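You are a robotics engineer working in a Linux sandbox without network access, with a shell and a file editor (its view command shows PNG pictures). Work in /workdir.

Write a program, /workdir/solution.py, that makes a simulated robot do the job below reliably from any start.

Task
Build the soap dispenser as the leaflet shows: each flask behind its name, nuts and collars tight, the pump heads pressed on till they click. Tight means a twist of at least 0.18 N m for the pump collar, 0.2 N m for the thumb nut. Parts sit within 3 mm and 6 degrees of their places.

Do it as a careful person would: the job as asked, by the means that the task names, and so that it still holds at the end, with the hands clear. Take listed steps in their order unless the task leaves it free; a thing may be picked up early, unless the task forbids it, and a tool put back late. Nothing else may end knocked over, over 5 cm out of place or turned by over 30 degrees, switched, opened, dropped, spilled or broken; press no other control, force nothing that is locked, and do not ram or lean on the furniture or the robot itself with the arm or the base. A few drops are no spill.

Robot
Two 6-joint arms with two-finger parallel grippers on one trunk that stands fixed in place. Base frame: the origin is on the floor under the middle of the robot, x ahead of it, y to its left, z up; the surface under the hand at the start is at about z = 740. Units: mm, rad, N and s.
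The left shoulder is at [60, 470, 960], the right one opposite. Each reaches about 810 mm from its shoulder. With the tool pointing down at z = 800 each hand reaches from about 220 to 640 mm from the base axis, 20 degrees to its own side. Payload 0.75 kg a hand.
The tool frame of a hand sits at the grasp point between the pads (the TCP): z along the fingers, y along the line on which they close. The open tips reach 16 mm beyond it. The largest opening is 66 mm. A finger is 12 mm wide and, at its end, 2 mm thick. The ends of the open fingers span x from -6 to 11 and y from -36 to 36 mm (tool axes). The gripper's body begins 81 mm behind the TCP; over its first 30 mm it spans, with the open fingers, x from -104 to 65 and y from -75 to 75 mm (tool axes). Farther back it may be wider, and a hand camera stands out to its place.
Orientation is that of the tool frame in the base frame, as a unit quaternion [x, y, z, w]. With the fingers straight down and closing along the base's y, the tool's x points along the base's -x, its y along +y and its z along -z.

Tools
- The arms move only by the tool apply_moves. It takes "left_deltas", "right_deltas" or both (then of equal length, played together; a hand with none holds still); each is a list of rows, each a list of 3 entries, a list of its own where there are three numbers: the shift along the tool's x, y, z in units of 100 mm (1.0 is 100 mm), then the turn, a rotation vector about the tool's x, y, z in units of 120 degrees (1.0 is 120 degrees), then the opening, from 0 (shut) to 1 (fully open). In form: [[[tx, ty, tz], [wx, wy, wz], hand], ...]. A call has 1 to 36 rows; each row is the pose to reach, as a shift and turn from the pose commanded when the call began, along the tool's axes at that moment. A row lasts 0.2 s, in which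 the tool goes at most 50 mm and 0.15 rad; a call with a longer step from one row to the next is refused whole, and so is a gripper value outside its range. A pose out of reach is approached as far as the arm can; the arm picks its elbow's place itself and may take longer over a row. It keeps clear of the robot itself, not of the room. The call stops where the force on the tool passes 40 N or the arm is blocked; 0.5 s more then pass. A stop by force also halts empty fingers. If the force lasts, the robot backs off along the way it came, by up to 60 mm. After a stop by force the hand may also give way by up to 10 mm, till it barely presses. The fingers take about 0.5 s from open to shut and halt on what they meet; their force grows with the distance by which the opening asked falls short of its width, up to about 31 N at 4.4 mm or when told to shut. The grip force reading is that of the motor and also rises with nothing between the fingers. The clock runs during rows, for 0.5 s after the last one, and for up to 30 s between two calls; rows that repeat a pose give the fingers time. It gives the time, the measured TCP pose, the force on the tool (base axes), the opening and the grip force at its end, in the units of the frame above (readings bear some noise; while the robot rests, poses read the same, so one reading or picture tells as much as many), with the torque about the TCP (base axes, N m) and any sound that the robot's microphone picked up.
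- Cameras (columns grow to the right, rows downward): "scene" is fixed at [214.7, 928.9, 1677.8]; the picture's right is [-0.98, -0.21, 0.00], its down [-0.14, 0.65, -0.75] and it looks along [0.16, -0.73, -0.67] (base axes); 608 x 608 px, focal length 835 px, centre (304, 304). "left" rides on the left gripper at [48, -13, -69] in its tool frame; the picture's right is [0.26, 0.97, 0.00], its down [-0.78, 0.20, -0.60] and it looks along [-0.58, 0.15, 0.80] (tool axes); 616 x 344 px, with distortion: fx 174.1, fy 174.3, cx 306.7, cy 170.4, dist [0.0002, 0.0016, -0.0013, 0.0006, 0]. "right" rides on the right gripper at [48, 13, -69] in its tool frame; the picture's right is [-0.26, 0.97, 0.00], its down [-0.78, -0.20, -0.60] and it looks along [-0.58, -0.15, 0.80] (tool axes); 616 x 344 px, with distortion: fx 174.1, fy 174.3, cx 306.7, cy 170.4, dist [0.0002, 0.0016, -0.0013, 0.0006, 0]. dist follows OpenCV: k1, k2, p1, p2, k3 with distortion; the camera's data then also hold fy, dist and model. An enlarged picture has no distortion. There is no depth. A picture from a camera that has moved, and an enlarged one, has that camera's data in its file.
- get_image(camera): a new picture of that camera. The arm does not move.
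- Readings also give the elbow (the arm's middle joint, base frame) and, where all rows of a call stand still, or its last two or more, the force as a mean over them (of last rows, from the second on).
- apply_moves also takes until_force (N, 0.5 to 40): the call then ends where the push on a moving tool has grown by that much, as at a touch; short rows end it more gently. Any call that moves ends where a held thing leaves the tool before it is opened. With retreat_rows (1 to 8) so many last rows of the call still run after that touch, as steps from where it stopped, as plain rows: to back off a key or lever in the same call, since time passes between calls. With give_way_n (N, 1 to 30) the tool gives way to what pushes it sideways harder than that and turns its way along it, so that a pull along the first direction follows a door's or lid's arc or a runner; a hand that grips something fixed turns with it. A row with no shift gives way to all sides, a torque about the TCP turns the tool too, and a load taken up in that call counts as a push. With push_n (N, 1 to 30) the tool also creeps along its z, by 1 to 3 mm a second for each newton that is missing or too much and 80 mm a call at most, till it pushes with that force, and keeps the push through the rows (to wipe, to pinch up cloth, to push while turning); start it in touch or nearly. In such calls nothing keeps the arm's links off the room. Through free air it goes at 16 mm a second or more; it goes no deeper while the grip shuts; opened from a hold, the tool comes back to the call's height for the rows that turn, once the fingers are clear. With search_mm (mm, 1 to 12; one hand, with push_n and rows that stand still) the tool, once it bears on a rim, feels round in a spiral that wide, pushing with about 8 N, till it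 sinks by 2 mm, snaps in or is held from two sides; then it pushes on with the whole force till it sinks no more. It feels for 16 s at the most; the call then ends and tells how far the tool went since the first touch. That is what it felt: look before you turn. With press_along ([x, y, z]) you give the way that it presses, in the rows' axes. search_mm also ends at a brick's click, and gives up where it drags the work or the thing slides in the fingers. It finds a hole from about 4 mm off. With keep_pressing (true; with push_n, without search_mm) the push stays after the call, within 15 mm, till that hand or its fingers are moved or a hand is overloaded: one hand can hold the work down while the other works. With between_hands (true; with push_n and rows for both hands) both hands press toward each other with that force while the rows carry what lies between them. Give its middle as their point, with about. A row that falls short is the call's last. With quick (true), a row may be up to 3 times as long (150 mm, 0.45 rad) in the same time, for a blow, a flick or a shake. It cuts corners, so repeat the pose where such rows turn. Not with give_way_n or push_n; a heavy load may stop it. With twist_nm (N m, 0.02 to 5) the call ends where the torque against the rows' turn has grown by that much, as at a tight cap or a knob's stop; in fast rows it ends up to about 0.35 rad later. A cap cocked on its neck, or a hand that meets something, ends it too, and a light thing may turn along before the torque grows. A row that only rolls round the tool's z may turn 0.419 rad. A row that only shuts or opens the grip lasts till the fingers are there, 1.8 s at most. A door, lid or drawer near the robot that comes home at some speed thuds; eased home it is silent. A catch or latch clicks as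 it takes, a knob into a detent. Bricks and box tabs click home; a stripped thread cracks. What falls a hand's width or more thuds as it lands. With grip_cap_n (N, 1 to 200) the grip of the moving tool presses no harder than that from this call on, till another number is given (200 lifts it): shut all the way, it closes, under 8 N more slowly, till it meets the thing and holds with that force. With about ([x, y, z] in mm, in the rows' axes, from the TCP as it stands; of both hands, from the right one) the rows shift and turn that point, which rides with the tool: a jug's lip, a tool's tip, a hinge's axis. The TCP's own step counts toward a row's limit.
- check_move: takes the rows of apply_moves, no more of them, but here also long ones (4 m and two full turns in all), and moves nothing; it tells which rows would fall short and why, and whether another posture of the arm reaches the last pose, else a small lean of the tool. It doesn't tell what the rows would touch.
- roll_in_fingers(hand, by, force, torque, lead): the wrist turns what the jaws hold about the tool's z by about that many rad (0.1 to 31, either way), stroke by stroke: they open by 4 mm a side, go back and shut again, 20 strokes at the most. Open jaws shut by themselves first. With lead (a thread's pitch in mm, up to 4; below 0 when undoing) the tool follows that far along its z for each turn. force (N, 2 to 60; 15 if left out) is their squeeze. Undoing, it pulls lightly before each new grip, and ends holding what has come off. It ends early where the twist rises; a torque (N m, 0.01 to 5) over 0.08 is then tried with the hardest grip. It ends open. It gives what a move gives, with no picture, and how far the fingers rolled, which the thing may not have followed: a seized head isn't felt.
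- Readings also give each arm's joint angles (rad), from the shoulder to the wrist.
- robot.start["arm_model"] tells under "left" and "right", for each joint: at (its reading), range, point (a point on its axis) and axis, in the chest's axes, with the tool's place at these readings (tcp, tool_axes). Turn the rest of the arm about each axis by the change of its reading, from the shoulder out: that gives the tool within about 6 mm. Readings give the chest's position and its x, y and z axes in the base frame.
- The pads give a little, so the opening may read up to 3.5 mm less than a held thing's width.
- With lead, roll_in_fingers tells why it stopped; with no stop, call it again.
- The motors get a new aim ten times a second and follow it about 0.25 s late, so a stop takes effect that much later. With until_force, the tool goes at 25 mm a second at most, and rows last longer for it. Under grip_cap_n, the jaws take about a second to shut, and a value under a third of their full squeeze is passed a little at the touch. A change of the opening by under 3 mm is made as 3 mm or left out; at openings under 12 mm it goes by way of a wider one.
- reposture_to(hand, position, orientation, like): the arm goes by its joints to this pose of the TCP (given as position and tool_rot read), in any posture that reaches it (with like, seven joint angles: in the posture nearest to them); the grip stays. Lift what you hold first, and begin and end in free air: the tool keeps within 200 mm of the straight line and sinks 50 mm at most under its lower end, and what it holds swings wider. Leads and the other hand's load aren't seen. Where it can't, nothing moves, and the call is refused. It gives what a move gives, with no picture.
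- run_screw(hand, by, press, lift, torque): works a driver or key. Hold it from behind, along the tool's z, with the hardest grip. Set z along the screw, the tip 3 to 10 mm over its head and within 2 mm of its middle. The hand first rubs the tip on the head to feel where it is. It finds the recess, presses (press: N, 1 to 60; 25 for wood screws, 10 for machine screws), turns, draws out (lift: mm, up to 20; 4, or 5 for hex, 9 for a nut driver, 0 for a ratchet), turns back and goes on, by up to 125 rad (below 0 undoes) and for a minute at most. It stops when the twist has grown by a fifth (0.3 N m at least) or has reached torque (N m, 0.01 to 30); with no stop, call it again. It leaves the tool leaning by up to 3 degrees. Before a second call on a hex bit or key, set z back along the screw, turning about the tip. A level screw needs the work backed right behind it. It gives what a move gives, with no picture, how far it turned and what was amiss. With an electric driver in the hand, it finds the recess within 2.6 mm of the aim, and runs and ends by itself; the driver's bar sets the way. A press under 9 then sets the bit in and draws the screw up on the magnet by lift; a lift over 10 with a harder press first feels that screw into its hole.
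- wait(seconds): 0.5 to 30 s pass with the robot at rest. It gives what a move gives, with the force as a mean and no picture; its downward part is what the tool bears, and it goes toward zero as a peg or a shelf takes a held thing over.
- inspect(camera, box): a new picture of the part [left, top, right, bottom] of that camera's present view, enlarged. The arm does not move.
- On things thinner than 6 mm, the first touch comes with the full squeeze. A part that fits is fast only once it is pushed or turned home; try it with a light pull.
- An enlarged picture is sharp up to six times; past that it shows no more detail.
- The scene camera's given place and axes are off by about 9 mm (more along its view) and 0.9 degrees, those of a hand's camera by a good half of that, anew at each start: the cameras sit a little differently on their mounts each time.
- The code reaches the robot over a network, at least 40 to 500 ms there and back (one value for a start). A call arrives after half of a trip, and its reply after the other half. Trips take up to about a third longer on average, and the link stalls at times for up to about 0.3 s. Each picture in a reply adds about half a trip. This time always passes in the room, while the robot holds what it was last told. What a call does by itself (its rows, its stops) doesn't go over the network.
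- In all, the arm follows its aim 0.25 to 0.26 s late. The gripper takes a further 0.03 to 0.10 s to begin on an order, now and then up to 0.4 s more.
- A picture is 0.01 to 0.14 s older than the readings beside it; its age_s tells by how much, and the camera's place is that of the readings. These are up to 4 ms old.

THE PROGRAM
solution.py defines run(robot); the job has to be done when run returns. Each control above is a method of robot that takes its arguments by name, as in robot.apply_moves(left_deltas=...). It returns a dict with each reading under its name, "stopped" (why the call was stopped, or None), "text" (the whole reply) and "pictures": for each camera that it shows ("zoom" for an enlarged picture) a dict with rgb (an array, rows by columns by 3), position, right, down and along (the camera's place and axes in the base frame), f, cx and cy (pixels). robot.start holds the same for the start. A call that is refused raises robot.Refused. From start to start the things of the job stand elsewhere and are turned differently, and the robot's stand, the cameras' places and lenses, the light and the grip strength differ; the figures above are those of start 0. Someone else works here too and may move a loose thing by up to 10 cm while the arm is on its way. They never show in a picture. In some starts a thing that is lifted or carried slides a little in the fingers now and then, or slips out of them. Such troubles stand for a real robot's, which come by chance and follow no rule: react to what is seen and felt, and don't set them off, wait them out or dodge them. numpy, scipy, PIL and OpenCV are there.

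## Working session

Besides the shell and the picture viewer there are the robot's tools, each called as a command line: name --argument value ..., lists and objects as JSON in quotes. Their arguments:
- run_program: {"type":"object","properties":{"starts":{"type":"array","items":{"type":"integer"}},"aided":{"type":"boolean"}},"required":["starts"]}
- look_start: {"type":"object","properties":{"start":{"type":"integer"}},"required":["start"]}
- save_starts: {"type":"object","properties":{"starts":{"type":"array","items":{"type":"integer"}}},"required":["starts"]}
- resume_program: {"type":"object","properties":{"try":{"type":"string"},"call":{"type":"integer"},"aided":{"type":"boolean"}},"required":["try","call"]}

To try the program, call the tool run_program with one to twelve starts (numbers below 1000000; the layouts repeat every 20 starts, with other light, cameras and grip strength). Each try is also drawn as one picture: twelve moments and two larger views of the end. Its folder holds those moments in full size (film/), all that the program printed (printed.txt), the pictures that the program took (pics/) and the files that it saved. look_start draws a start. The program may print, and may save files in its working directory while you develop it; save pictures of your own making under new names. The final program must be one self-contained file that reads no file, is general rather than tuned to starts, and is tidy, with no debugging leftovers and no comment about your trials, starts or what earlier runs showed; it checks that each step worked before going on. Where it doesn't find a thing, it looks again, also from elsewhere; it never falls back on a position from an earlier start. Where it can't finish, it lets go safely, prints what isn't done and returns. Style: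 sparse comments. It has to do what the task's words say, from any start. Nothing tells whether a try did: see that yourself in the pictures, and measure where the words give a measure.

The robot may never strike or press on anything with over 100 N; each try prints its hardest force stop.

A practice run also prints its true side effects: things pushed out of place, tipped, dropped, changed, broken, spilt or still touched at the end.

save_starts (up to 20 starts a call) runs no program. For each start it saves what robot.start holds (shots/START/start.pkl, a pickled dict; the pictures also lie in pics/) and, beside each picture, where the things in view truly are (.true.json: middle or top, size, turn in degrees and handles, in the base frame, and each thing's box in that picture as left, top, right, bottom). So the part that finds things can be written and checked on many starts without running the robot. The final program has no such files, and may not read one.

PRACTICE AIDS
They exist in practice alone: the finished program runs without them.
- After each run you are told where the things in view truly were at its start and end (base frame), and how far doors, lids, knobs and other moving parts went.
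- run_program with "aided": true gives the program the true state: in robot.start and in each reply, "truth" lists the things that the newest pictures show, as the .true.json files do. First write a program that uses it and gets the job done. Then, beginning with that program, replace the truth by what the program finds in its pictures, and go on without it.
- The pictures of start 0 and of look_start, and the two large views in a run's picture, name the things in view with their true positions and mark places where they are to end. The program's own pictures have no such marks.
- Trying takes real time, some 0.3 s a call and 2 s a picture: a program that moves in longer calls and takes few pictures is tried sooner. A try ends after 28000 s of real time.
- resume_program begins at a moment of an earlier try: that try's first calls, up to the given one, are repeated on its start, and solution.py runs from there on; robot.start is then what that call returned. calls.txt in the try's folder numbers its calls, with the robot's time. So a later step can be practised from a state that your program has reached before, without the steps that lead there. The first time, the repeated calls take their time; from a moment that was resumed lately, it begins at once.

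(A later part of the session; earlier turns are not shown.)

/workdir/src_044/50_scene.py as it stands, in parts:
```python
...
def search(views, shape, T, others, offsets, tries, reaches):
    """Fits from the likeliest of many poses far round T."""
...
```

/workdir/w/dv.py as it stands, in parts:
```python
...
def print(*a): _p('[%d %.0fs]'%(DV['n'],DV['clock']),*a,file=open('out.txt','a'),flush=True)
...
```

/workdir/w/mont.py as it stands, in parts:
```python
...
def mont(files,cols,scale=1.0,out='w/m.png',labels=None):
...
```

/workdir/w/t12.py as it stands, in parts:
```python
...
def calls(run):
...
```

run_program --starts '[145,146,147,148,149,150,151,152,153,154,155,156]'

```text
start 145: the program ran to its end; ended at 2021 s after 1644 calls; force stops 0; side effects: none; picture: runs/044_start145/film.png
truly, at the start (base frame, mm): shampoo flask middle [526.0, 183.0, 809.0], turned -100.0 degrees; pump insert middle [590.0, -213.0, 821.0], turned -95.0 degrees; body wash flask middle [620.0, 226.0, 809.0], turned -94.0 degrees; pump insert middle [585.0, -268.0, 821.0], turned -95.0 degrees; lotion flask middle [549.0, 282.0, 809.0], turned -118.0 degrees; pump insert middle [581.0, -323.0, 821.0], turned -95.0 degrees; locking yoke middle [366.0, -5.0, 766.0], turned -95.0 degrees; drip tray middle [425.0, 231.0, 761.0], turned -95.0 degrees; pump collar middle [506.0, -197.0, 760.0], turned -95.0 degrees; pump head middle [425.0, -190.0, 763.0], turned -95.0 degrees; pump collar middle [501.0, -259.0, 760.0], turned -95.0 degrees; pump head middle [420.0, -253.0, 763.0], turned -95.0 degrees; pump collar middle [496.0, -322.0, 760.0], turned -95.0 degrees; pump head middle [415.0, -316.0, 763.0], turned -95.0 degrees; thumb nut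 middle [369.0, -195.0, 758.0], turned 92.0 degrees; thumb nut middle [355.0, -271.0, 758.0], turned -99.0 degrees
truly, at the end (base frame, mm): shampoo flask middle [578.0, 39.0, 821.0], turned 174.0 degrees; pump insert middle [573.0, -20.0, 843.0], turned -29.0 degrees; body wash flask middle [573.0, -20.0, 821.0], turned -95.0 degrees; pump insert middle [568.0, -80.0, 843.0], turned -54.0 degrees; lotion flask middle [568.0, -80.0, 821.0], turned 174.0 degrees; pump insert middle [578.0, 39.0, 843.0], turned -144.0 degrees; locking yoke middle [573.0, -21.0, 857.0], turned -95.0 degrees; drip tray middle [513.0, -16.0, 773.0], turned 86.0 degrees; pump collar middle [568.0, -80.0, 875.0], turned -39.0 degrees; pump head middle [562.0, -20.0, 909.0], turned -94.0 degrees; pump collar middle [578.0, 39.0, 875.0], turned -149.0 degrees; pump head middle [557.0, -79.0, 909.0], turned -93.0 degrees; pump collar middle [573.0, -20.0, 875.0], turned -26.0 degrees; pump head middle [567.0, 40.0, 909.0], turned -95.0 degrees; thumb nut middle [564.0, -130.0, 866.0], turned -75.0 degrees; thumb nut middle [581.0, 89.0, 866.0], turned -64.0 degrees
The soap dispenser is built.

start 146: the program ran to its end; ended at 1800 s after 1321 calls; force stops 0; side effects: none; picture: runs/044_start146/film.png
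truly, at the start (base frame, mm): shampoo flask middle [463.0, 190.0, 809.0], turned -66.0 degrees; pump insert middle [513.0, -197.0, 821.0], turned -96.0 degrees; body wash flask middle [557.0, 241.0, 809.0], turned -95.0 degrees; pump insert middle [507.0, -251.0, 821.0], turned -96.0 degrees; lotion flask middle [472.0, 291.0, 809.0], turned -89.0 degrees; pump insert middle [501.0, -306.0, 821.0], turned -96.0 degrees; locking yoke middle [296.0, 19.0, 766.0], turned -96.0 degrees; drip tray middle [380.0, 228.0, 761.0], turned -94.0 degrees; pump collar middle [430.0, -177.0, 760.0], turned -96.0 degrees; pump head middle [367.0, -172.0, 763.0], turned -75.0 degrees; pump collar middle [423.0, -240.0, 760.0], turned -96.0 degrees; pump head middle [342.0, -231.0, 763.0], turned -96.0 degrees; pump collar middle [415.0, -303.0, 760.0], turned -96.0 degrees; pump head middle [335.0, -294.0, 763.0], turned -96.0 degrees; thumb nut middle [267.0, -194.0, 758.0], turned -93.0 degrees; thumb nut middle [265.0, -249.0, 758.0], turned -96.0 degrees
truly, at the end (base frame, mm): shampoo flask middle [509.0, 55.0, 821.0], turned 173.0 degrees; pump insert middle [509.0, 55.0, 843.0], turned 6.0 degrees; body wash flask middle [502.0, -4.0, 821.0], turned 173.0 degrees; pump insert middle [496.0, -62.0, 843.0], turned 24.0 degrees; lotion flask middle [495.0, -63.0, 821.0], turned -7.0 degrees; pump insert middle [502.0, -4.0, 843.0], turned 43.0 degrees; locking yoke middle [502.0, -4.0, 857.0], turned -96.0 degrees; drip tray middle [443.0, 4.0, 773.0], turned 84.0 degrees; pump collar middle [495.0, -63.0, 875.0], turned 3.0 degrees; pump head middle [485.0, -61.0, 909.0], turned -96.0 degrees; pump collar middle [502.0, -4.0, 875.0], turned -9.0 degrees; pump head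 middle [491.0, -3.0, 909.0], turned -95.0 degrees; pump collar middle [509.0, 55.0, 875.0], turned 24.0 degrees; pump head middle [499.0, 56.0, 909.0], turned -96.0 degrees; thumb nut middle [514.0, 105.0, 866.0], turned 129.0 degrees; thumb nut middle [489.0, -113.0, 866.0], turned 119.0 degrees
Trying again: the tray is not where it was
The soap dispenser is built.

start 147: the program ran to its end; ended at 2178 s after 1626 calls; force stops 0; side effects: none; picture: runs/044_start147/film.png
truly, at the start (base frame, mm): shampoo flask middle [484.0, 226.0, 809.0], turned 19.0 degrees; pump insert middle [607.0, -146.0, 821.0], turned -89.0 degrees; body wash flask middle [591.0, 294.0, 809.0], turned -88.0 degrees; pump insert middle [609.0, -201.0, 821.0], turned -89.0 degrees; lotion flask middle [500.0, 331.0, 809.0], turned -82.0 degrees; pump insert middle [610.0, -256.0, 821.0], turned -89.0 degrees; locking yoke middle [362.0, 38.0, 766.0], turned -89.0 degrees; drip tray middle [340.0, 270.0, 761.0], turned -112.0 degrees; pump collar middle [522.0, -138.0, 760.0], turned -89.0 degrees; pump head middle [427.0, -144.0, 763.0], turned -161.0 degrees; pump collar middle [524.0, -201.0, 760.0], turned -89.0 degrees; pump head middle [443.0, -203.0, 763.0], turned -89.0 degrees; pump collar middle [512.0, -273.0, 760.0], turned 141.0 degrees; pump head middle [445.0, -266.0, 763.0], turned -89.0 degrees; thumb nut middle [353.0, -172.0, 758.0], turned -81.0 degrees; thumb nut middle [370.0, -232.0, 758.0], turned -89.0 degrees
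truly, at the end (base frame, mm): shampoo flask middle [568.0, 103.0, 821.0], turned -90.0 degrees; pump insert middle [568.0, 102.0, 843.0], turned -7.0 degrees; body wash flask middle [570.0, 42.0, 821.0], turned -179.0 degrees; pump insert middle [569.0, 43.0, 843.0], turned -22.0 degrees; lotion flask middle [571.0, -17.0, 821.0], turned -179.0 degrees; pump insert middle [570.0, -16.0, 843.0], turned -9.0 degrees; locking yoke middle [570.0, 43.0, 857.0], turned -89.0 degrees; drip tray middle [510.0, 43.0, 773.0], turned 91.0 degrees; pump collar middle [570.0, 42.0, 875.0], turned -36.0 degrees; pump head middle [559.0, 43.0, 909.0], turned -90.0 degrees; pump collar middle [568.0, 103.0, 875.0], turned -98.0 degrees; pump head middle [560.0, -17.0, 909.0], turned -88.0 degrees; pump collar middle [571.0, -17.0, 875.0], turned 80.0 degrees; pump head middle [557.0, 102.0, 909.0], turned -88.0 degrees; thumb nut middle [567.0, 153.0, 866.0], turned -32.0 degrees; thumb nut middle [571.0, -67.0, 866.0], turned 66.0 degrees
The soap dispenser is built.

start 148: the program ran to its end; ended at 2342 s after 1363 calls; force stops 0; side effects: none; picture: runs/044_start148/film.png
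truly, at the start (base frame, mm): shampoo flask middle [469.0, 301.0, 809.0], turned -95.0 degrees; pump insert middle [564.0, -89.0, 821.0], turned -90.0 degrees; body wash flask middle [559.0, 351.0, 809.0], turned -89.0 degrees; pump insert middle [564.0, -144.0, 821.0], turned -90.0 degrees; lotion flask middle [469.0, 391.0, 809.0], turned -83.0 degrees; pump insert middle [564.0, -199.0, 821.0], turned -90.0 degrees; locking yoke middle [324.0, 101.0, 766.0], turned -90.0 degrees; drip tray middle [315.0, 334.0, 761.0], turned 71.0 degrees; pump collar middle [482.0, -92.0, 760.0], turned -104.0 degrees; pump head middle [398.0, -79.0, 763.0], turned -90.0 degrees; pump collar middle [494.0, -154.0, 760.0], turned 158.0 degrees; pump head middle [388.0, -151.0, 763.0], turned 156.0 degrees; pump collar middle [479.0, -205.0, 760.0], turned -90.0 degrees; pump head middle [398.0, -205.0, 763.0], turned -90.0 degrees; thumb nut middle [324.0, -99.0, 758.0], turned -90.0 degrees; thumb nut middle [324.0, -169.0, 758.0], turned -90.0 degrees
truly, at the end (base frame, mm): shampoo flask middle [532.0, 162.0, 821.0], turned 88.0 degrees; pump insert middle [532.0, 162.0, 843.0], turned 31.0 degrees; body wash flask middle [532.0, 101.0, 821.0], turned -91.0 degrees; pump insert middle [532.0, 40.0, 843.0], turned -128.0 degrees; lotion flask middle [532.0, 41.0, 821.0], turned 90.0 degrees; pump insert middle [533.0, 101.0, 843.0], turned -125.0 degrees; locking yoke middle [532.0, 100.0, 857.0], turned 90.0 degrees; drip tray middle [473.0, 102.0, 773.0], turned -90.0 degrees; pump collar middle [532.0, 101.0, 875.0], turned 176.0 degrees; pump head middle [522.0, 101.0, 909.0], turned -91.0 degrees; pump collar middle [532.0, 41.0, 875.0], turned -108.0 degrees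; pump head middle [522.0, 162.0, 909.0], turned -91.0 degrees; pump collar middle [532.0, 162.0, 875.0], turned 161.0 degrees; pump head middle [521.0, 40.0, 909.0], turned -91.0 degrees; thumb nut middle [532.0, 211.0, 866.0], turned -56.0 degrees; thumb nut middle [532.0, -9.0, 866.0], turned 120.0 degrees
The soap dispenser is built.

start 149: the program ran to its end; ended at 2006 s after 1640 calls; force stops 0; side effects: none; picture: runs/044_start149/film.png
truly, at the start (base frame, mm): shampoo flask middle [522.0, 260.0, 809.0], turned -98.0 degrees; pump insert middle [595.0, -135.0, 821.0], turned -93.0 degrees; body wash flask middle [615.0, 305.0, 809.0], turned -92.0 degrees; pump insert middle [591.0, -189.0, 821.0], turned -93.0 degrees; lotion flask middle [527.0, 350.0, 809.0], turned -86.0 degrees; pump insert middle [588.0, -244.0, 821.0], turned -93.0 degrees; locking yoke middle [366.0, 69.0, 766.0], turned -93.0 degrees; drip tray middle [373.0, 291.0, 761.0], turned 64.0 degrees; pump collar middle [510.0, -120.0, 760.0], turned -93.0 degrees; pump head middle [430.0, -115.0, 763.0], turned -93.0 degrees; pump collar middle [507.0, -183.0, 760.0], turned -93.0 degrees; pump head middle [425.0, -172.0, 763.0], turned 63.0 degrees; pump collar middle [518.0, -243.0, 760.0], turned 80.0 degrees; pump head middle [423.0, -241.0, 763.0], turned -93.0 degrees; thumb nut middle [350.0, -112.0, 758.0], turned -62.0 degrees; thumb nut middle [350.0, -201.0, 758.0], turned -93.0 degrees
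truly, at the end (base frame, mm): shampoo flask middle [576.0, 117.0, 821.0], turned -5.0 degrees; pump insert middle [576.0, 117.0, 843.0], turned -67.0 degrees; body wash flask middle [573.0, 56.0, 821.0], turned -94.0 degrees; pump insert middle [572.0, 56.0, 843.0], turned -41.0 degrees; lotion flask middle [569.0, -3.0, 821.0], turned 175.0 degrees; pump insert middle [569.0, -3.0, 843.0], turned -8.0 degrees; locking yoke middle [573.0, 58.0, 857.0], turned -93.0 degrees; drip tray middle [513.0, 61.0, 773.0], turned -93.0 degrees; pump collar middle [576.0, 117.0, 875.0], turned -144.0 degrees; pump head middle [562.0, 57.0, 909.0], turned -93.0 degrees; pump collar middle [573.0, 56.0, 875.0], turned -97.0 degrees; pump head middle [558.0, -3.0, 909.0], turned -91.0 degrees; pump collar middle [569.0, -3.0, 875.0], turned 123.0 degrees; pump head middle [565.0, 117.0, 909.0], turned -91.0 degrees; thumb nut middle [579.0, 166.0, 866.0], turned -56.0 degrees; thumb nut middle [565.0, -53.0, 866.0], turned 6.0 degrees
Trying again: the left arm was stopped: stopped in row 1 (left hand): the held thing left the tool; the commanded pose is now the measured one
Trying again: the collar is not where it was
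The soap dispenser is built.

start 150: the program ran to its end; ended at 2089 s after 1324 calls; force stops 0; side effects: none; picture: runs/044_start150/film.png
truly, at the start (base frame, mm): shampoo flask middle [471.0, 259.0, 809.0], turned -95.0 degrees; pump insert middle [563.0, -132.0, 821.0], turned -90.0 degrees; body wash flask middle [561.0, 308.0, 809.0], turned -89.0 degrees; pump insert middle [563.0, -187.0, 821.0], turned -90.0 degrees; lotion flask middle [472.0, 349.0, 809.0], turned -83.0 degrees; pump insert middle [563.0, -242.0, 821.0], turned -90.0 degrees; locking yoke middle [325.0, 60.0, 766.0], turned -90.0 degrees; drip tray middle [366.0, 299.0, 761.0], turned -90.0 degrees; pump collar middle [478.0, -121.0, 760.0], turned -90.0 degrees; pump head middle [398.0, -121.0, 763.0], turned -90.0 degrees; pump collar middle [495.0, -194.0, 760.0], turned 50.0 degrees; pump head middle [397.0, -184.0, 763.0], turned -90.0 degrees; pump collar middle [487.0, -257.0, 760.0], turned -73.0 degrees; pump head middle [397.0, -247.0, 763.0], turned -90.0 degrees; thumb nut middle [323.0, -140.0, 758.0], turned -90.0 degrees; thumb nut middle [335.0, -205.0, 758.0], turned -119.0 degrees
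truly, at the end (base frame, mm): shampoo flask middle [533.0, 118.0, 821.0], turned -1.0 degrees; pump insert middle [532.0, 59.0, 843.0], turned -37.0 degrees; body wash flask middle [532.0, 58.0, 821.0], turned -92.0 degrees; pump insert middle [532.0, -1.0, 843.0], turned -38.0 degrees; lotion flask middle [532.0, -1.0, 821.0], turned -1.0 degrees; pump insert middle [534.0, 118.0, 843.0], turned -128.0 degrees; locking yoke middle [533.0, 58.0, 857.0], turned 89.0 degrees; drip tray middle [473.0, 60.0, 773.0], turned -90.0 degrees; pump collar middle [533.0, 118.0, 875.0], turned -126.0 degrees; pump head middle [522.0, 59.0, 909.0], turned -90.0 degrees; pump collar middle [532.0, 58.0, 875.0], turned 170.0 degrees; pump head middle [522.0, -2.0, 909.0], turned -89.0 degrees; pump collar middle [532.0, -1.0, 875.0], turned 16.0 degrees; pump head middle [523.0, 117.0, 909.0], turned -88.0 degrees; thumb nut middle [533.0, 168.0, 866.0], turned -55.0 degrees; thumb nut middle [531.0, -52.0, 866.0], turned 71.0 degrees
The soap dispenser is built.

start 151: the program ran to its end; ended at 2361 s after 1560 calls; force stops 0; side effects: none; picture: runs/044_start151/film.png
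truly, at the start (base frame, mm): shampoo flask middle [505.0, 208.0, 809.0], turned -99.0 degrees; pump insert middle [571.0, -188.0, 821.0], turned -94.0 degrees; body wash flask middle [599.0, 252.0, 809.0], turned -93.0 degrees; pump insert middle [567.0, -243.0, 821.0], turned -94.0 degrees; lotion flask middle [512.0, 298.0, 809.0], turned -87.0 degrees; pump insert middle [563.0, -297.0, 821.0], turned -94.0 degrees; locking yoke middle [346.0, 19.0, 766.0], turned -94.0 degrees; drip tray middle [403.0, 256.0, 761.0], turned -94.0 degrees; pump collar middle [496.0, -185.0, 760.0], turned 16.0 degrees; pump head middle [406.0, -168.0, 763.0], turned 40.0 degrees; pump collar middle [483.0, -234.0, 760.0], turned -94.0 degrees; pump head middle [402.0, -228.0, 763.0], turned -94.0 degrees; pump collar middle [478.0, -297.0, 760.0], turned -94.0 degrees; pump head middle [391.0, -305.0, 763.0], turned -44.0 degrees; thumb nut middle [312.0, -163.0, 758.0], turned 74.0 degrees; thumb nut middle [310.0, -263.0, 758.0], turned 145.0 degrees
truly, at the end (base frame, mm): shampoo flask middle [558.0, 64.0, 821.0], turned -4.0 degrees; pump insert middle [553.0, 4.0, 843.0], turned -19.0 degrees; body wash flask middle [553.0, 4.0, 821.0], turned -95.0 degrees; pump insert middle [549.0, -55.0, 843.0], turned -15.0 degrees; lotion flask middle [549.0, -55.0, 821.0], turned -5.0 degrees; pump insert middle [558.0, 63.0, 843.0], turned -153.0 degrees; locking yoke middle [554.0, 5.0, 857.0], turned -94.0 degrees; drip tray middle [494.0, 9.0, 773.0], turned 86.0 degrees; pump collar middle [549.0, -55.0, 875.0], turned 76.0 degrees; pump head middle [543.0, 5.0, 909.0], turned -92.0 degrees; pump collar middle [558.0, 64.0, 875.0], turned -123.0 degrees; pump head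 middle [539.0, -54.0, 909.0], turned -95.0 degrees; pump collar middle [553.0, 4.0, 875.0], turned 17.0 degrees; pump head middle [548.0, 64.0, 909.0], turned -94.0 degrees; thumb nut middle [562.0, 114.0, 866.0], turned 94.0 degrees; thumb nut middle [545.0, -106.0, 866.0], turned -75.0 degrees
Trying again: the tray is not where it was
The soap dispenser is built.

start 152: the program ran to its end; ended at 1782 s after 1262 calls; force stops 0; side effects: none; picture: runs/044_start152/film.png
truly, at the start (base frame, mm): shampoo flask middle [450.0, 159.0, 809.0], turned -99.0 degrees; pump insert middle [517.0, -236.0, 821.0], turned -94.0 degrees; body wash flask middle [544.0, 203.0, 809.0], turned -93.0 degrees; pump insert middle [513.0, -291.0, 821.0], turned -94.0 degrees; lotion flask middle [474.0, 262.0, 809.0], turned 102.0 degrees; pump insert middle [509.0, -346.0, 821.0], turned -94.0 degrees; locking yoke middle [291.0, -30.0, 766.0], turned -94.0 degrees; drip tray middle [348.0, 207.0, 761.0], turned -94.0 degrees; pump collar middle [433.0, -220.0, 760.0], turned -94.0 degrees; pump head middle [352.0, -215.0, 763.0], turned -94.0 degrees; pump collar middle [428.0, -283.0, 760.0], turned -94.0 degrees; pump head middle [348.0, -277.0, 763.0], turned -94.0 degrees; pump collar middle [424.0, -346.0, 760.0], turned -94.0 degrees; pump head middle [343.0, -340.0, 763.0], turned -94.0 degrees; thumb nut middle [277.0, -229.0, 758.0], turned -94.0 degrees; thumb nut middle [272.0, -299.0, 758.0], turned -94.0 degrees
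truly, at the end (base frame, mm): shampoo flask middle [502.0, 15.0, 821.0], turned -4.0 degrees; pump insert middle [498.0, -44.0, 843.0], turned -58.0 degrees; body wash flask middle [498.0, -44.0, 821.0], turned -95.0 degrees; pump insert middle [493.0, -104.0, 843.0], turned -116.0 degrees; lotion flask middle [494.0, -104.0, 821.0], turned -4.0 degrees; pump insert middle [503.0, 14.0, 843.0], turned 40.0 degrees; locking yoke middle [499.0, -44.0, 857.0], turned -94.0 degrees; drip tray middle [439.0, -40.0, 773.0], turned -94.0 degrees; pump collar middle [494.0, -104.0, 875.0], turned -32.0 degrees; pump head middle [487.0, -43.0, 909.0], turned -92.0 degrees; pump collar middle [498.0, -44.0, 875.0], turned -3.0 degrees; pump head middle [492.0, 15.0, 909.0], turned -94.0 degrees; pump collar middle [502.0, 15.0, 875.0], turned 34.0 degrees; pump head middle [483.0, -103.0, 909.0], turned -94.0 degrees; thumb nut middle [506.0, 65.0, 866.0], turned 136.0 degrees; thumb nut middle [490.0, -154.0, 866.0], turned 60.0 degrees
The soap dispenser is built.

start 153: the program ran to its end; ended at 2064 s after 1455 calls; force stops 0; side effects: none; picture: runs/044_start153/film.png
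truly, at the start (base frame, mm): shampoo flask middle [487.0, 230.0, 809.0], turned -149.0 degrees; pump insert middle [554.0, -188.0, 821.0], turned -97.0 degrees; body wash flask middle [599.0, 250.0, 809.0], turned -96.0 degrees; pump insert middle [548.0, -243.0, 821.0], turned -97.0 degrees; lotion flask middle [514.0, 300.0, 809.0], turned -90.0 degrees; pump insert middle [542.0, -297.0, 821.0], turned -97.0 degrees; locking yoke middle [337.0, 28.0, 766.0], turned -97.0 degrees; drip tray middle [373.0, 275.0, 761.0], turned 82.0 degrees; pump collar middle [471.0, -169.0, 760.0], turned -97.0 degrees; pump head middle [391.0, -159.0, 763.0], turned -97.0 degrees; pump collar middle [464.0, -231.0, 760.0], turned -97.0 degrees; pump head middle [403.0, -230.0, 763.0], turned -114.0 degrees; pump collar middle [441.0, -294.0, 760.0], turned -106.0 degrees; pump head middle [376.0, -285.0, 763.0], turned -97.0 degrees; thumb nut middle [315.0, -171.0, 758.0], turned -97.0 degrees; thumb nut middle [322.0, -250.0, 758.0], turned 89.0 degrees
truly, at the end (base frame, mm): shampoo flask middle [551.0, 63.0, 821.0], turned 83.0 degrees; pump insert middle [543.0, 4.0, 843.0], turned 10.0 degrees; body wash flask middle [543.0, 4.0, 821.0], turned 172.0 degrees; pump insert middle [537.0, -55.0, 843.0], turned -93.0 degrees; lotion flask middle [537.0, -55.0, 821.0], turned 173.0 degrees; pump insert middle [550.0, 63.0, 843.0], turned -150.0 degrees; locking yoke middle [544.0, 5.0, 857.0], turned -97.0 degrees; drip tray middle [484.0, 12.0, 773.0], turned 83.0 degrees; pump collar middle [543.0, 4.0, 875.0], turned -9.0 degrees; pump head middle [532.0, 5.0, 909.0], turned -97.0 degrees; pump collar middle [551.0, 63.0, 875.0], turned 162.0 degrees; pump head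 middle [527.0, -54.0, 909.0], turned -98.0 degrees; pump collar middle [537.0, -55.0, 875.0], turned -34.0 degrees; pump head middle [540.0, 65.0, 909.0], turned -97.0 degrees; thumb nut middle [556.0, 113.0, 866.0], turned -67.0 degrees; thumb nut middle [530.0, -105.0, 866.0], turned -111.0 degrees
Trying again: the nut is not where it was
The soap dispenser is built.

start 154: the program ran to its end; ended at 1785 s after 1360 calls; force stops 0; side effects: none; picture: runs/044_start154/film.png
truly, at the start (base frame, mm): shampoo flask middle [435.0, 222.0, 809.0], turned -88.0 degrees; pump insert middle [574.0, -154.0, 821.0], turned -83.0 degrees; body wash flask middle [505.0, 272.0, 809.0], turned -39.0 degrees; pump insert middle [580.0, -209.0, 821.0], turned -83.0 degrees; lotion flask middle [425.0, 312.0, 809.0], turned -76.0 degrees; pump insert middle [586.0, -264.0, 821.0], turned -83.0 degrees; locking yoke middle [314.0, 7.0, 766.0], turned -83.0 degrees; drip tray middle [326.0, 250.0, 761.0], turned -83.0 degrees; pump collar middle [488.0, -154.0, 760.0], turned -83.0 degrees; pump head middle [408.0, -163.0, 763.0], turned -83.0 degrees; pump collar middle [495.0, -217.0, 760.0], turned -83.0 degrees; pump head middle [433.0, -208.0, 763.0], turned 78.0 degrees; pump collar middle [503.0, -279.0, 760.0], turned -83.0 degrees; pump head middle [422.0, -288.0, 763.0], turned -83.0 degrees; thumb nut middle [336.0, -192.0, 758.0], turned -83.0 degrees; thumb nut middle [344.0, -261.0, 758.0], turned -83.0 degrees
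truly, at the end (base frame, mm): shampoo flask middle [512.0, 90.0, 821.0], turned 96.0 degrees; pump insert middle [526.0, -29.0, 843.0], turned -82.0 degrees; body wash flask middle [518.0, 30.0, 821.0], turned -173.0 degrees; pump insert middle [518.0, 31.0, 843.0], turned -118.0 degrees; lotion flask middle [525.0, -29.0, 821.0], turned 96.0 degrees; pump insert middle [512.0, 89.0, 843.0], turned -123.0 degrees; locking yoke middle [519.0, 29.0, 857.0], turned -83.0 degrees; drip tray middle [461.0, 23.0, 773.0], turned -84.0 degrees; pump collar middle [512.0, 90.0, 875.0], turned 123.0 degrees; pump head middle [515.0, -31.0, 909.0], turned -80.0 degrees; pump collar middle [525.0, -29.0, 875.0], turned -23.0 degrees; pump head middle [508.0, 29.0, 909.0], turned -81.0 degrees; pump collar middle [518.0, 30.0, 875.0], turned -13.0 degrees; pump head middle [502.0, 88.0, 909.0], turned -83.0 degrees; thumb nut middle [506.0, 140.0, 866.0], turned -108.0 degrees; thumb nut middle [531.0, -79.0, 866.0], turned 80.0 degrees
The soap dispenser is built.

start 155: the program ran to its end; ended at 1863 s after 1313 calls; force stops 0; side effects: none; picture: runs/044_start155/film.png
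truly, at the start (base frame, mm): shampoo flask middle [486.0, 207.0, 809.0], turned -91.0 degrees; pump insert middle [531.0, -170.0, 821.0], turned -96.0 degrees; body wash flask middle [573.0, 268.0, 809.0], turned -95.0 degrees; pump insert middle [525.0, -225.0, 821.0], turned -96.0 degrees; lotion flask middle [488.0, 317.0, 809.0], turned -89.0 degrees; pump insert middle [519.0, -279.0, 821.0], turned -96.0 degrees; locking yoke middle [313.0, 45.0, 766.0], turned -96.0 degrees; drip tray middle [329.0, 273.0, 761.0], turned 76.0 degrees; pump collar middle [453.0, -167.0, 760.0], turned -98.0 degrees; pump head middle [367.0, -142.0, 763.0], turned -96.0 degrees; pump collar middle [440.0, -214.0, 760.0], turned -96.0 degrees; pump head middle [360.0, -205.0, 763.0], turned -96.0 degrees; pump collar middle [423.0, -290.0, 760.0], turned -177.0 degrees; pump head middle [353.0, -267.0, 763.0], turned -96.0 degrees; thumb nut middle [291.0, -154.0, 758.0], turned -96.0 degrees; thumb nut middle [283.0, -224.0, 758.0], turned -96.0 degrees
truly, at the end (base frame, mm): shampoo flask middle [526.0, 81.0, 821.0], turned 174.0 degrees; pump insert middle [520.0, 21.0, 843.0], turned -6.0 degrees; body wash flask middle [520.0, 22.0, 821.0], turned 173.0 degrees; pump insert middle [513.0, -37.0, 843.0], turned -112.0 degrees; lotion flask middle [513.0, -37.0, 821.0], turned -7.0 degrees; pump insert middle [526.0, 82.0, 843.0], turned -146.0 degrees; locking yoke middle [520.0, 21.0, 857.0], turned -96.0 degrees; drip tray middle [460.0, 30.0, 773.0], turned -96.0 degrees; pump collar middle [526.0, 81.0, 875.0], turned 117.0 degrees; pump head middle [509.0, 23.0, 909.0], turned -96.0 degrees; pump collar middle [513.0, -37.0, 875.0], turned -8.0 degrees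; pump head middle [502.0, -35.0, 909.0], turned -98.0 degrees; pump collar middle [520.0, 22.0, 875.0], turned -67.0 degrees; pump head middle [516.0, 83.0, 909.0], turned -96.0 degrees; thumb nut middle [531.0, 132.0, 866.0], turned -49.0 degrees; thumb nut middle [507.0, -87.0, 866.0], turned 110.0 degrees
The soap dispenser is built.

start 156: the program ran to its end; ended at 1942 s after 1314 calls; force stops 0; side effects: none; picture: runs/044_start156/film.png
truly, at the start (base frame, mm): shampoo flask middle [444.0, 199.0, 809.0], turned 55.0 degrees; body wash flask middle [514.0, 263.0, 809.0], turned -88.0 degrees; pump insert middle [529.0, -232.0, 821.0], turned -89.0 degrees; lotion flask middle [423.0, 301.0, 809.0], turned -82.0 degrees; pump insert middle [530.0, -287.0, 821.0], turned -89.0 degrees; locking yoke middle [284.0, 8.0, 766.0], turned -89.0 degrees; drip tray middle [319.0, 249.0, 761.0], turned -89.0 degrees; pump collar middle [442.0, -169.0, 760.0], turned -89.0 degrees; pump head middle [362.0, -170.0, 763.0], turned -89.0 degrees; pump collar middle [441.0, -248.0, 760.0], turned -177.0 degrees; pump head middle [363.0, -233.0, 763.0], turned -89.0 degrees; pump collar middle [445.0, -295.0, 760.0], turned -89.0 degrees; pump head middle [364.0, -296.0, 763.0], turned -89.0 degrees; thumb nut middle [288.0, -192.0, 758.0], turned -89.0 degrees; thumb nut middle [289.0, -262.0, 758.0], turned -89.0 degrees; dispenser board middle [409.0, 11.0, 798.0], turned -89.0 degrees
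truly, at the end (base frame, mm): shampoo flask middle [490.0, 72.0, 821.0], turned -89.0 degrees; pump insert middle [491.0, 13.0, 843.0], turned -1.0 degrees; body wash flask middle [491.0, 13.0, 821.0], turned -89.0 degrees; pump insert middle [492.0, -47.0, 843.0], turned -60.0 degrees; lotion flask middle [492.0, -48.0, 821.0], turned 89.0 degrees; pump insert middle [490.0, 71.0, 843.0], turned -150.0 degrees; locking yoke middle [492.0, 11.0, 857.0], turned -89.0 degrees; drip tray middle [432.0, 11.0, 773.0], turned 92.0 degrees; pump collar middle [491.0, 13.0, 875.0], turned -26.0 degrees; pump head middle [481.0, 13.0, 909.0], turned -87.0 degrees; pump collar middle [492.0, -48.0, 875.0], turned -153.0 degrees; pump head middle [479.0, 71.0, 909.0], turned -87.0 degrees; pump collar middle [490.0, 72.0, 875.0], turned 33.0 degrees; pump head middle [481.0, -48.0, 909.0], turned -88.0 degrees; thumb nut middle [489.0, 122.0, 866.0], turned -113.0 degrees; thumb nut middle [493.0, -98.0, 866.0], turned 92.0 degrees
Trying again: the collar is not where it was
The soap dispenser is built.
```

```bash
cd /workdir; grep -m3 twist runs/044_start149/calls.txt | cut -c1-260; python3 - <<'E'
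import sys,cv2
sys.path.insert(0,'w');from mont import mont
ims=[cv2.imread('runs/044_start%d/film.png'%s)[600:1000,640:1280] for s in range(145,157)]
mont(ims,3,0.8,'/tmp/e.png',[str(s) for s in range(145,157)])
E
```

```text
(no output)
```

View /tmp/e.png

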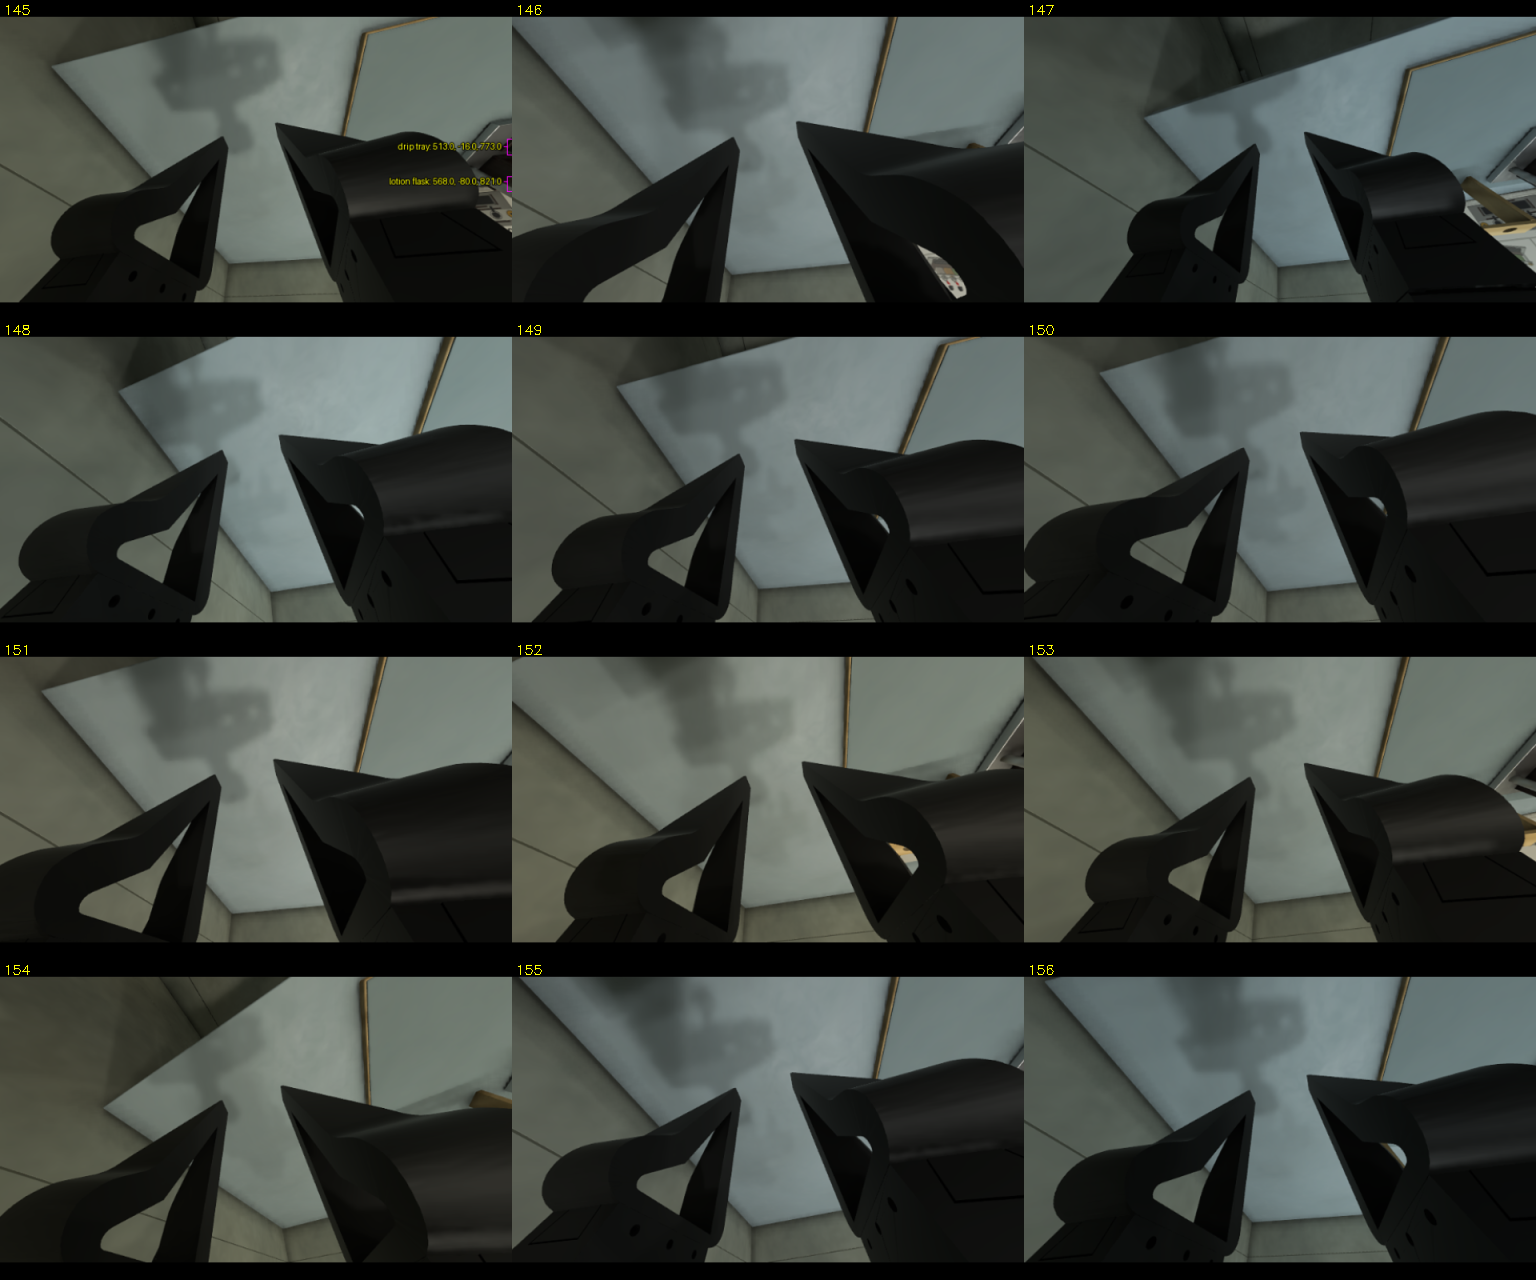

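View /workdir/runs/044_start149/film.png

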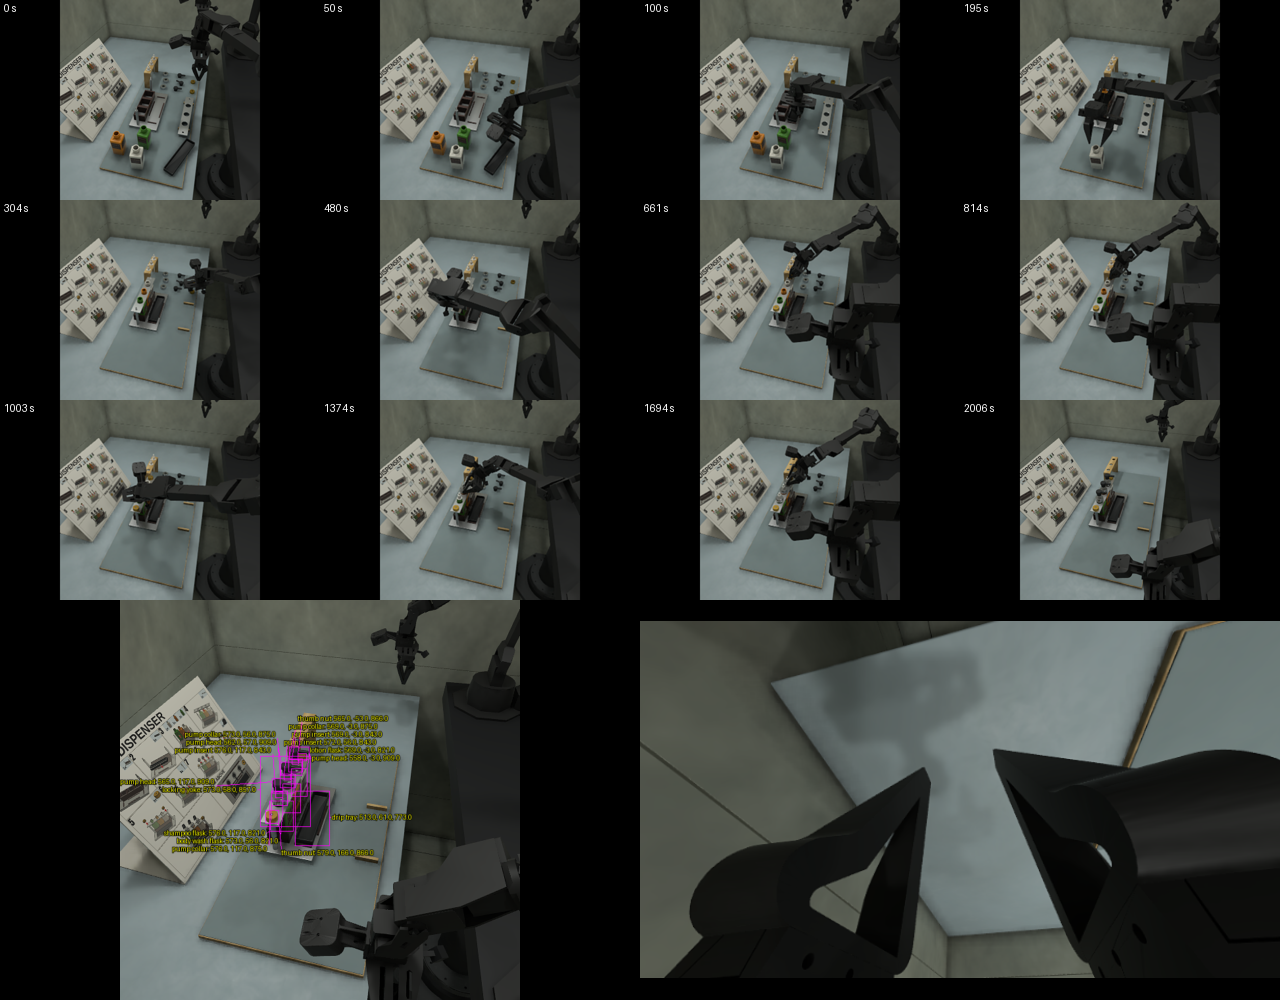

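```bash
cd /workdir && sed -n 400,403p runs/044_start149/calls.txt | cut -c1-200; grep -n -iE "left the|stop" runs/044_start149/calls.txt | cut -c1-200 | head -20; python3 - <<'E'
import sys,cv2,glob,re,numpy as np
sys.path.insert(0,'w');from mont import mont
ims=[cv2.imread(sorted(glob.glob('runs/044_start%d/film/11_*'%s))[0])[90:290,210:390] for s in range(145,157)]
mont([(255*(i/255.)**.7).astype('uint8') for i in ims],4,2,'/tmp/e.png',[str(s) for s in range(145,157)])
lim=[]
for f in glob.glob('runs/03[89]*/out.txt'):
    last=None
    for l in open(f):
        m=re.search(r'stroke (\S+) (\w+)',l)
        if m: last=m[1],m[2]
        if 'screw ->' in l: lim.append(last)
import collections;print(collections.Counter(lim))
g=[float(x) for f in glob.glob('runs/03[89]*/calls.log') for x in re.findall(r"'twist_nm': 0.2\d*\}[^#]*?torque grew[^0-9#]*([0-9.]+\d)",open(f).read())]
print(len(g),min(g) if g else None,np.median(g) if g else None)
E
```

```text
400 455.8 s apply_moves
401 460.9 s apply_moves
402 462.8 s apply_moves
403 465.9 s apply_moves
Counter({('0.28', 'False'): 102, ('0.25', 'False'): 12, ('0.22', 'False'): 6})
0 None None
```

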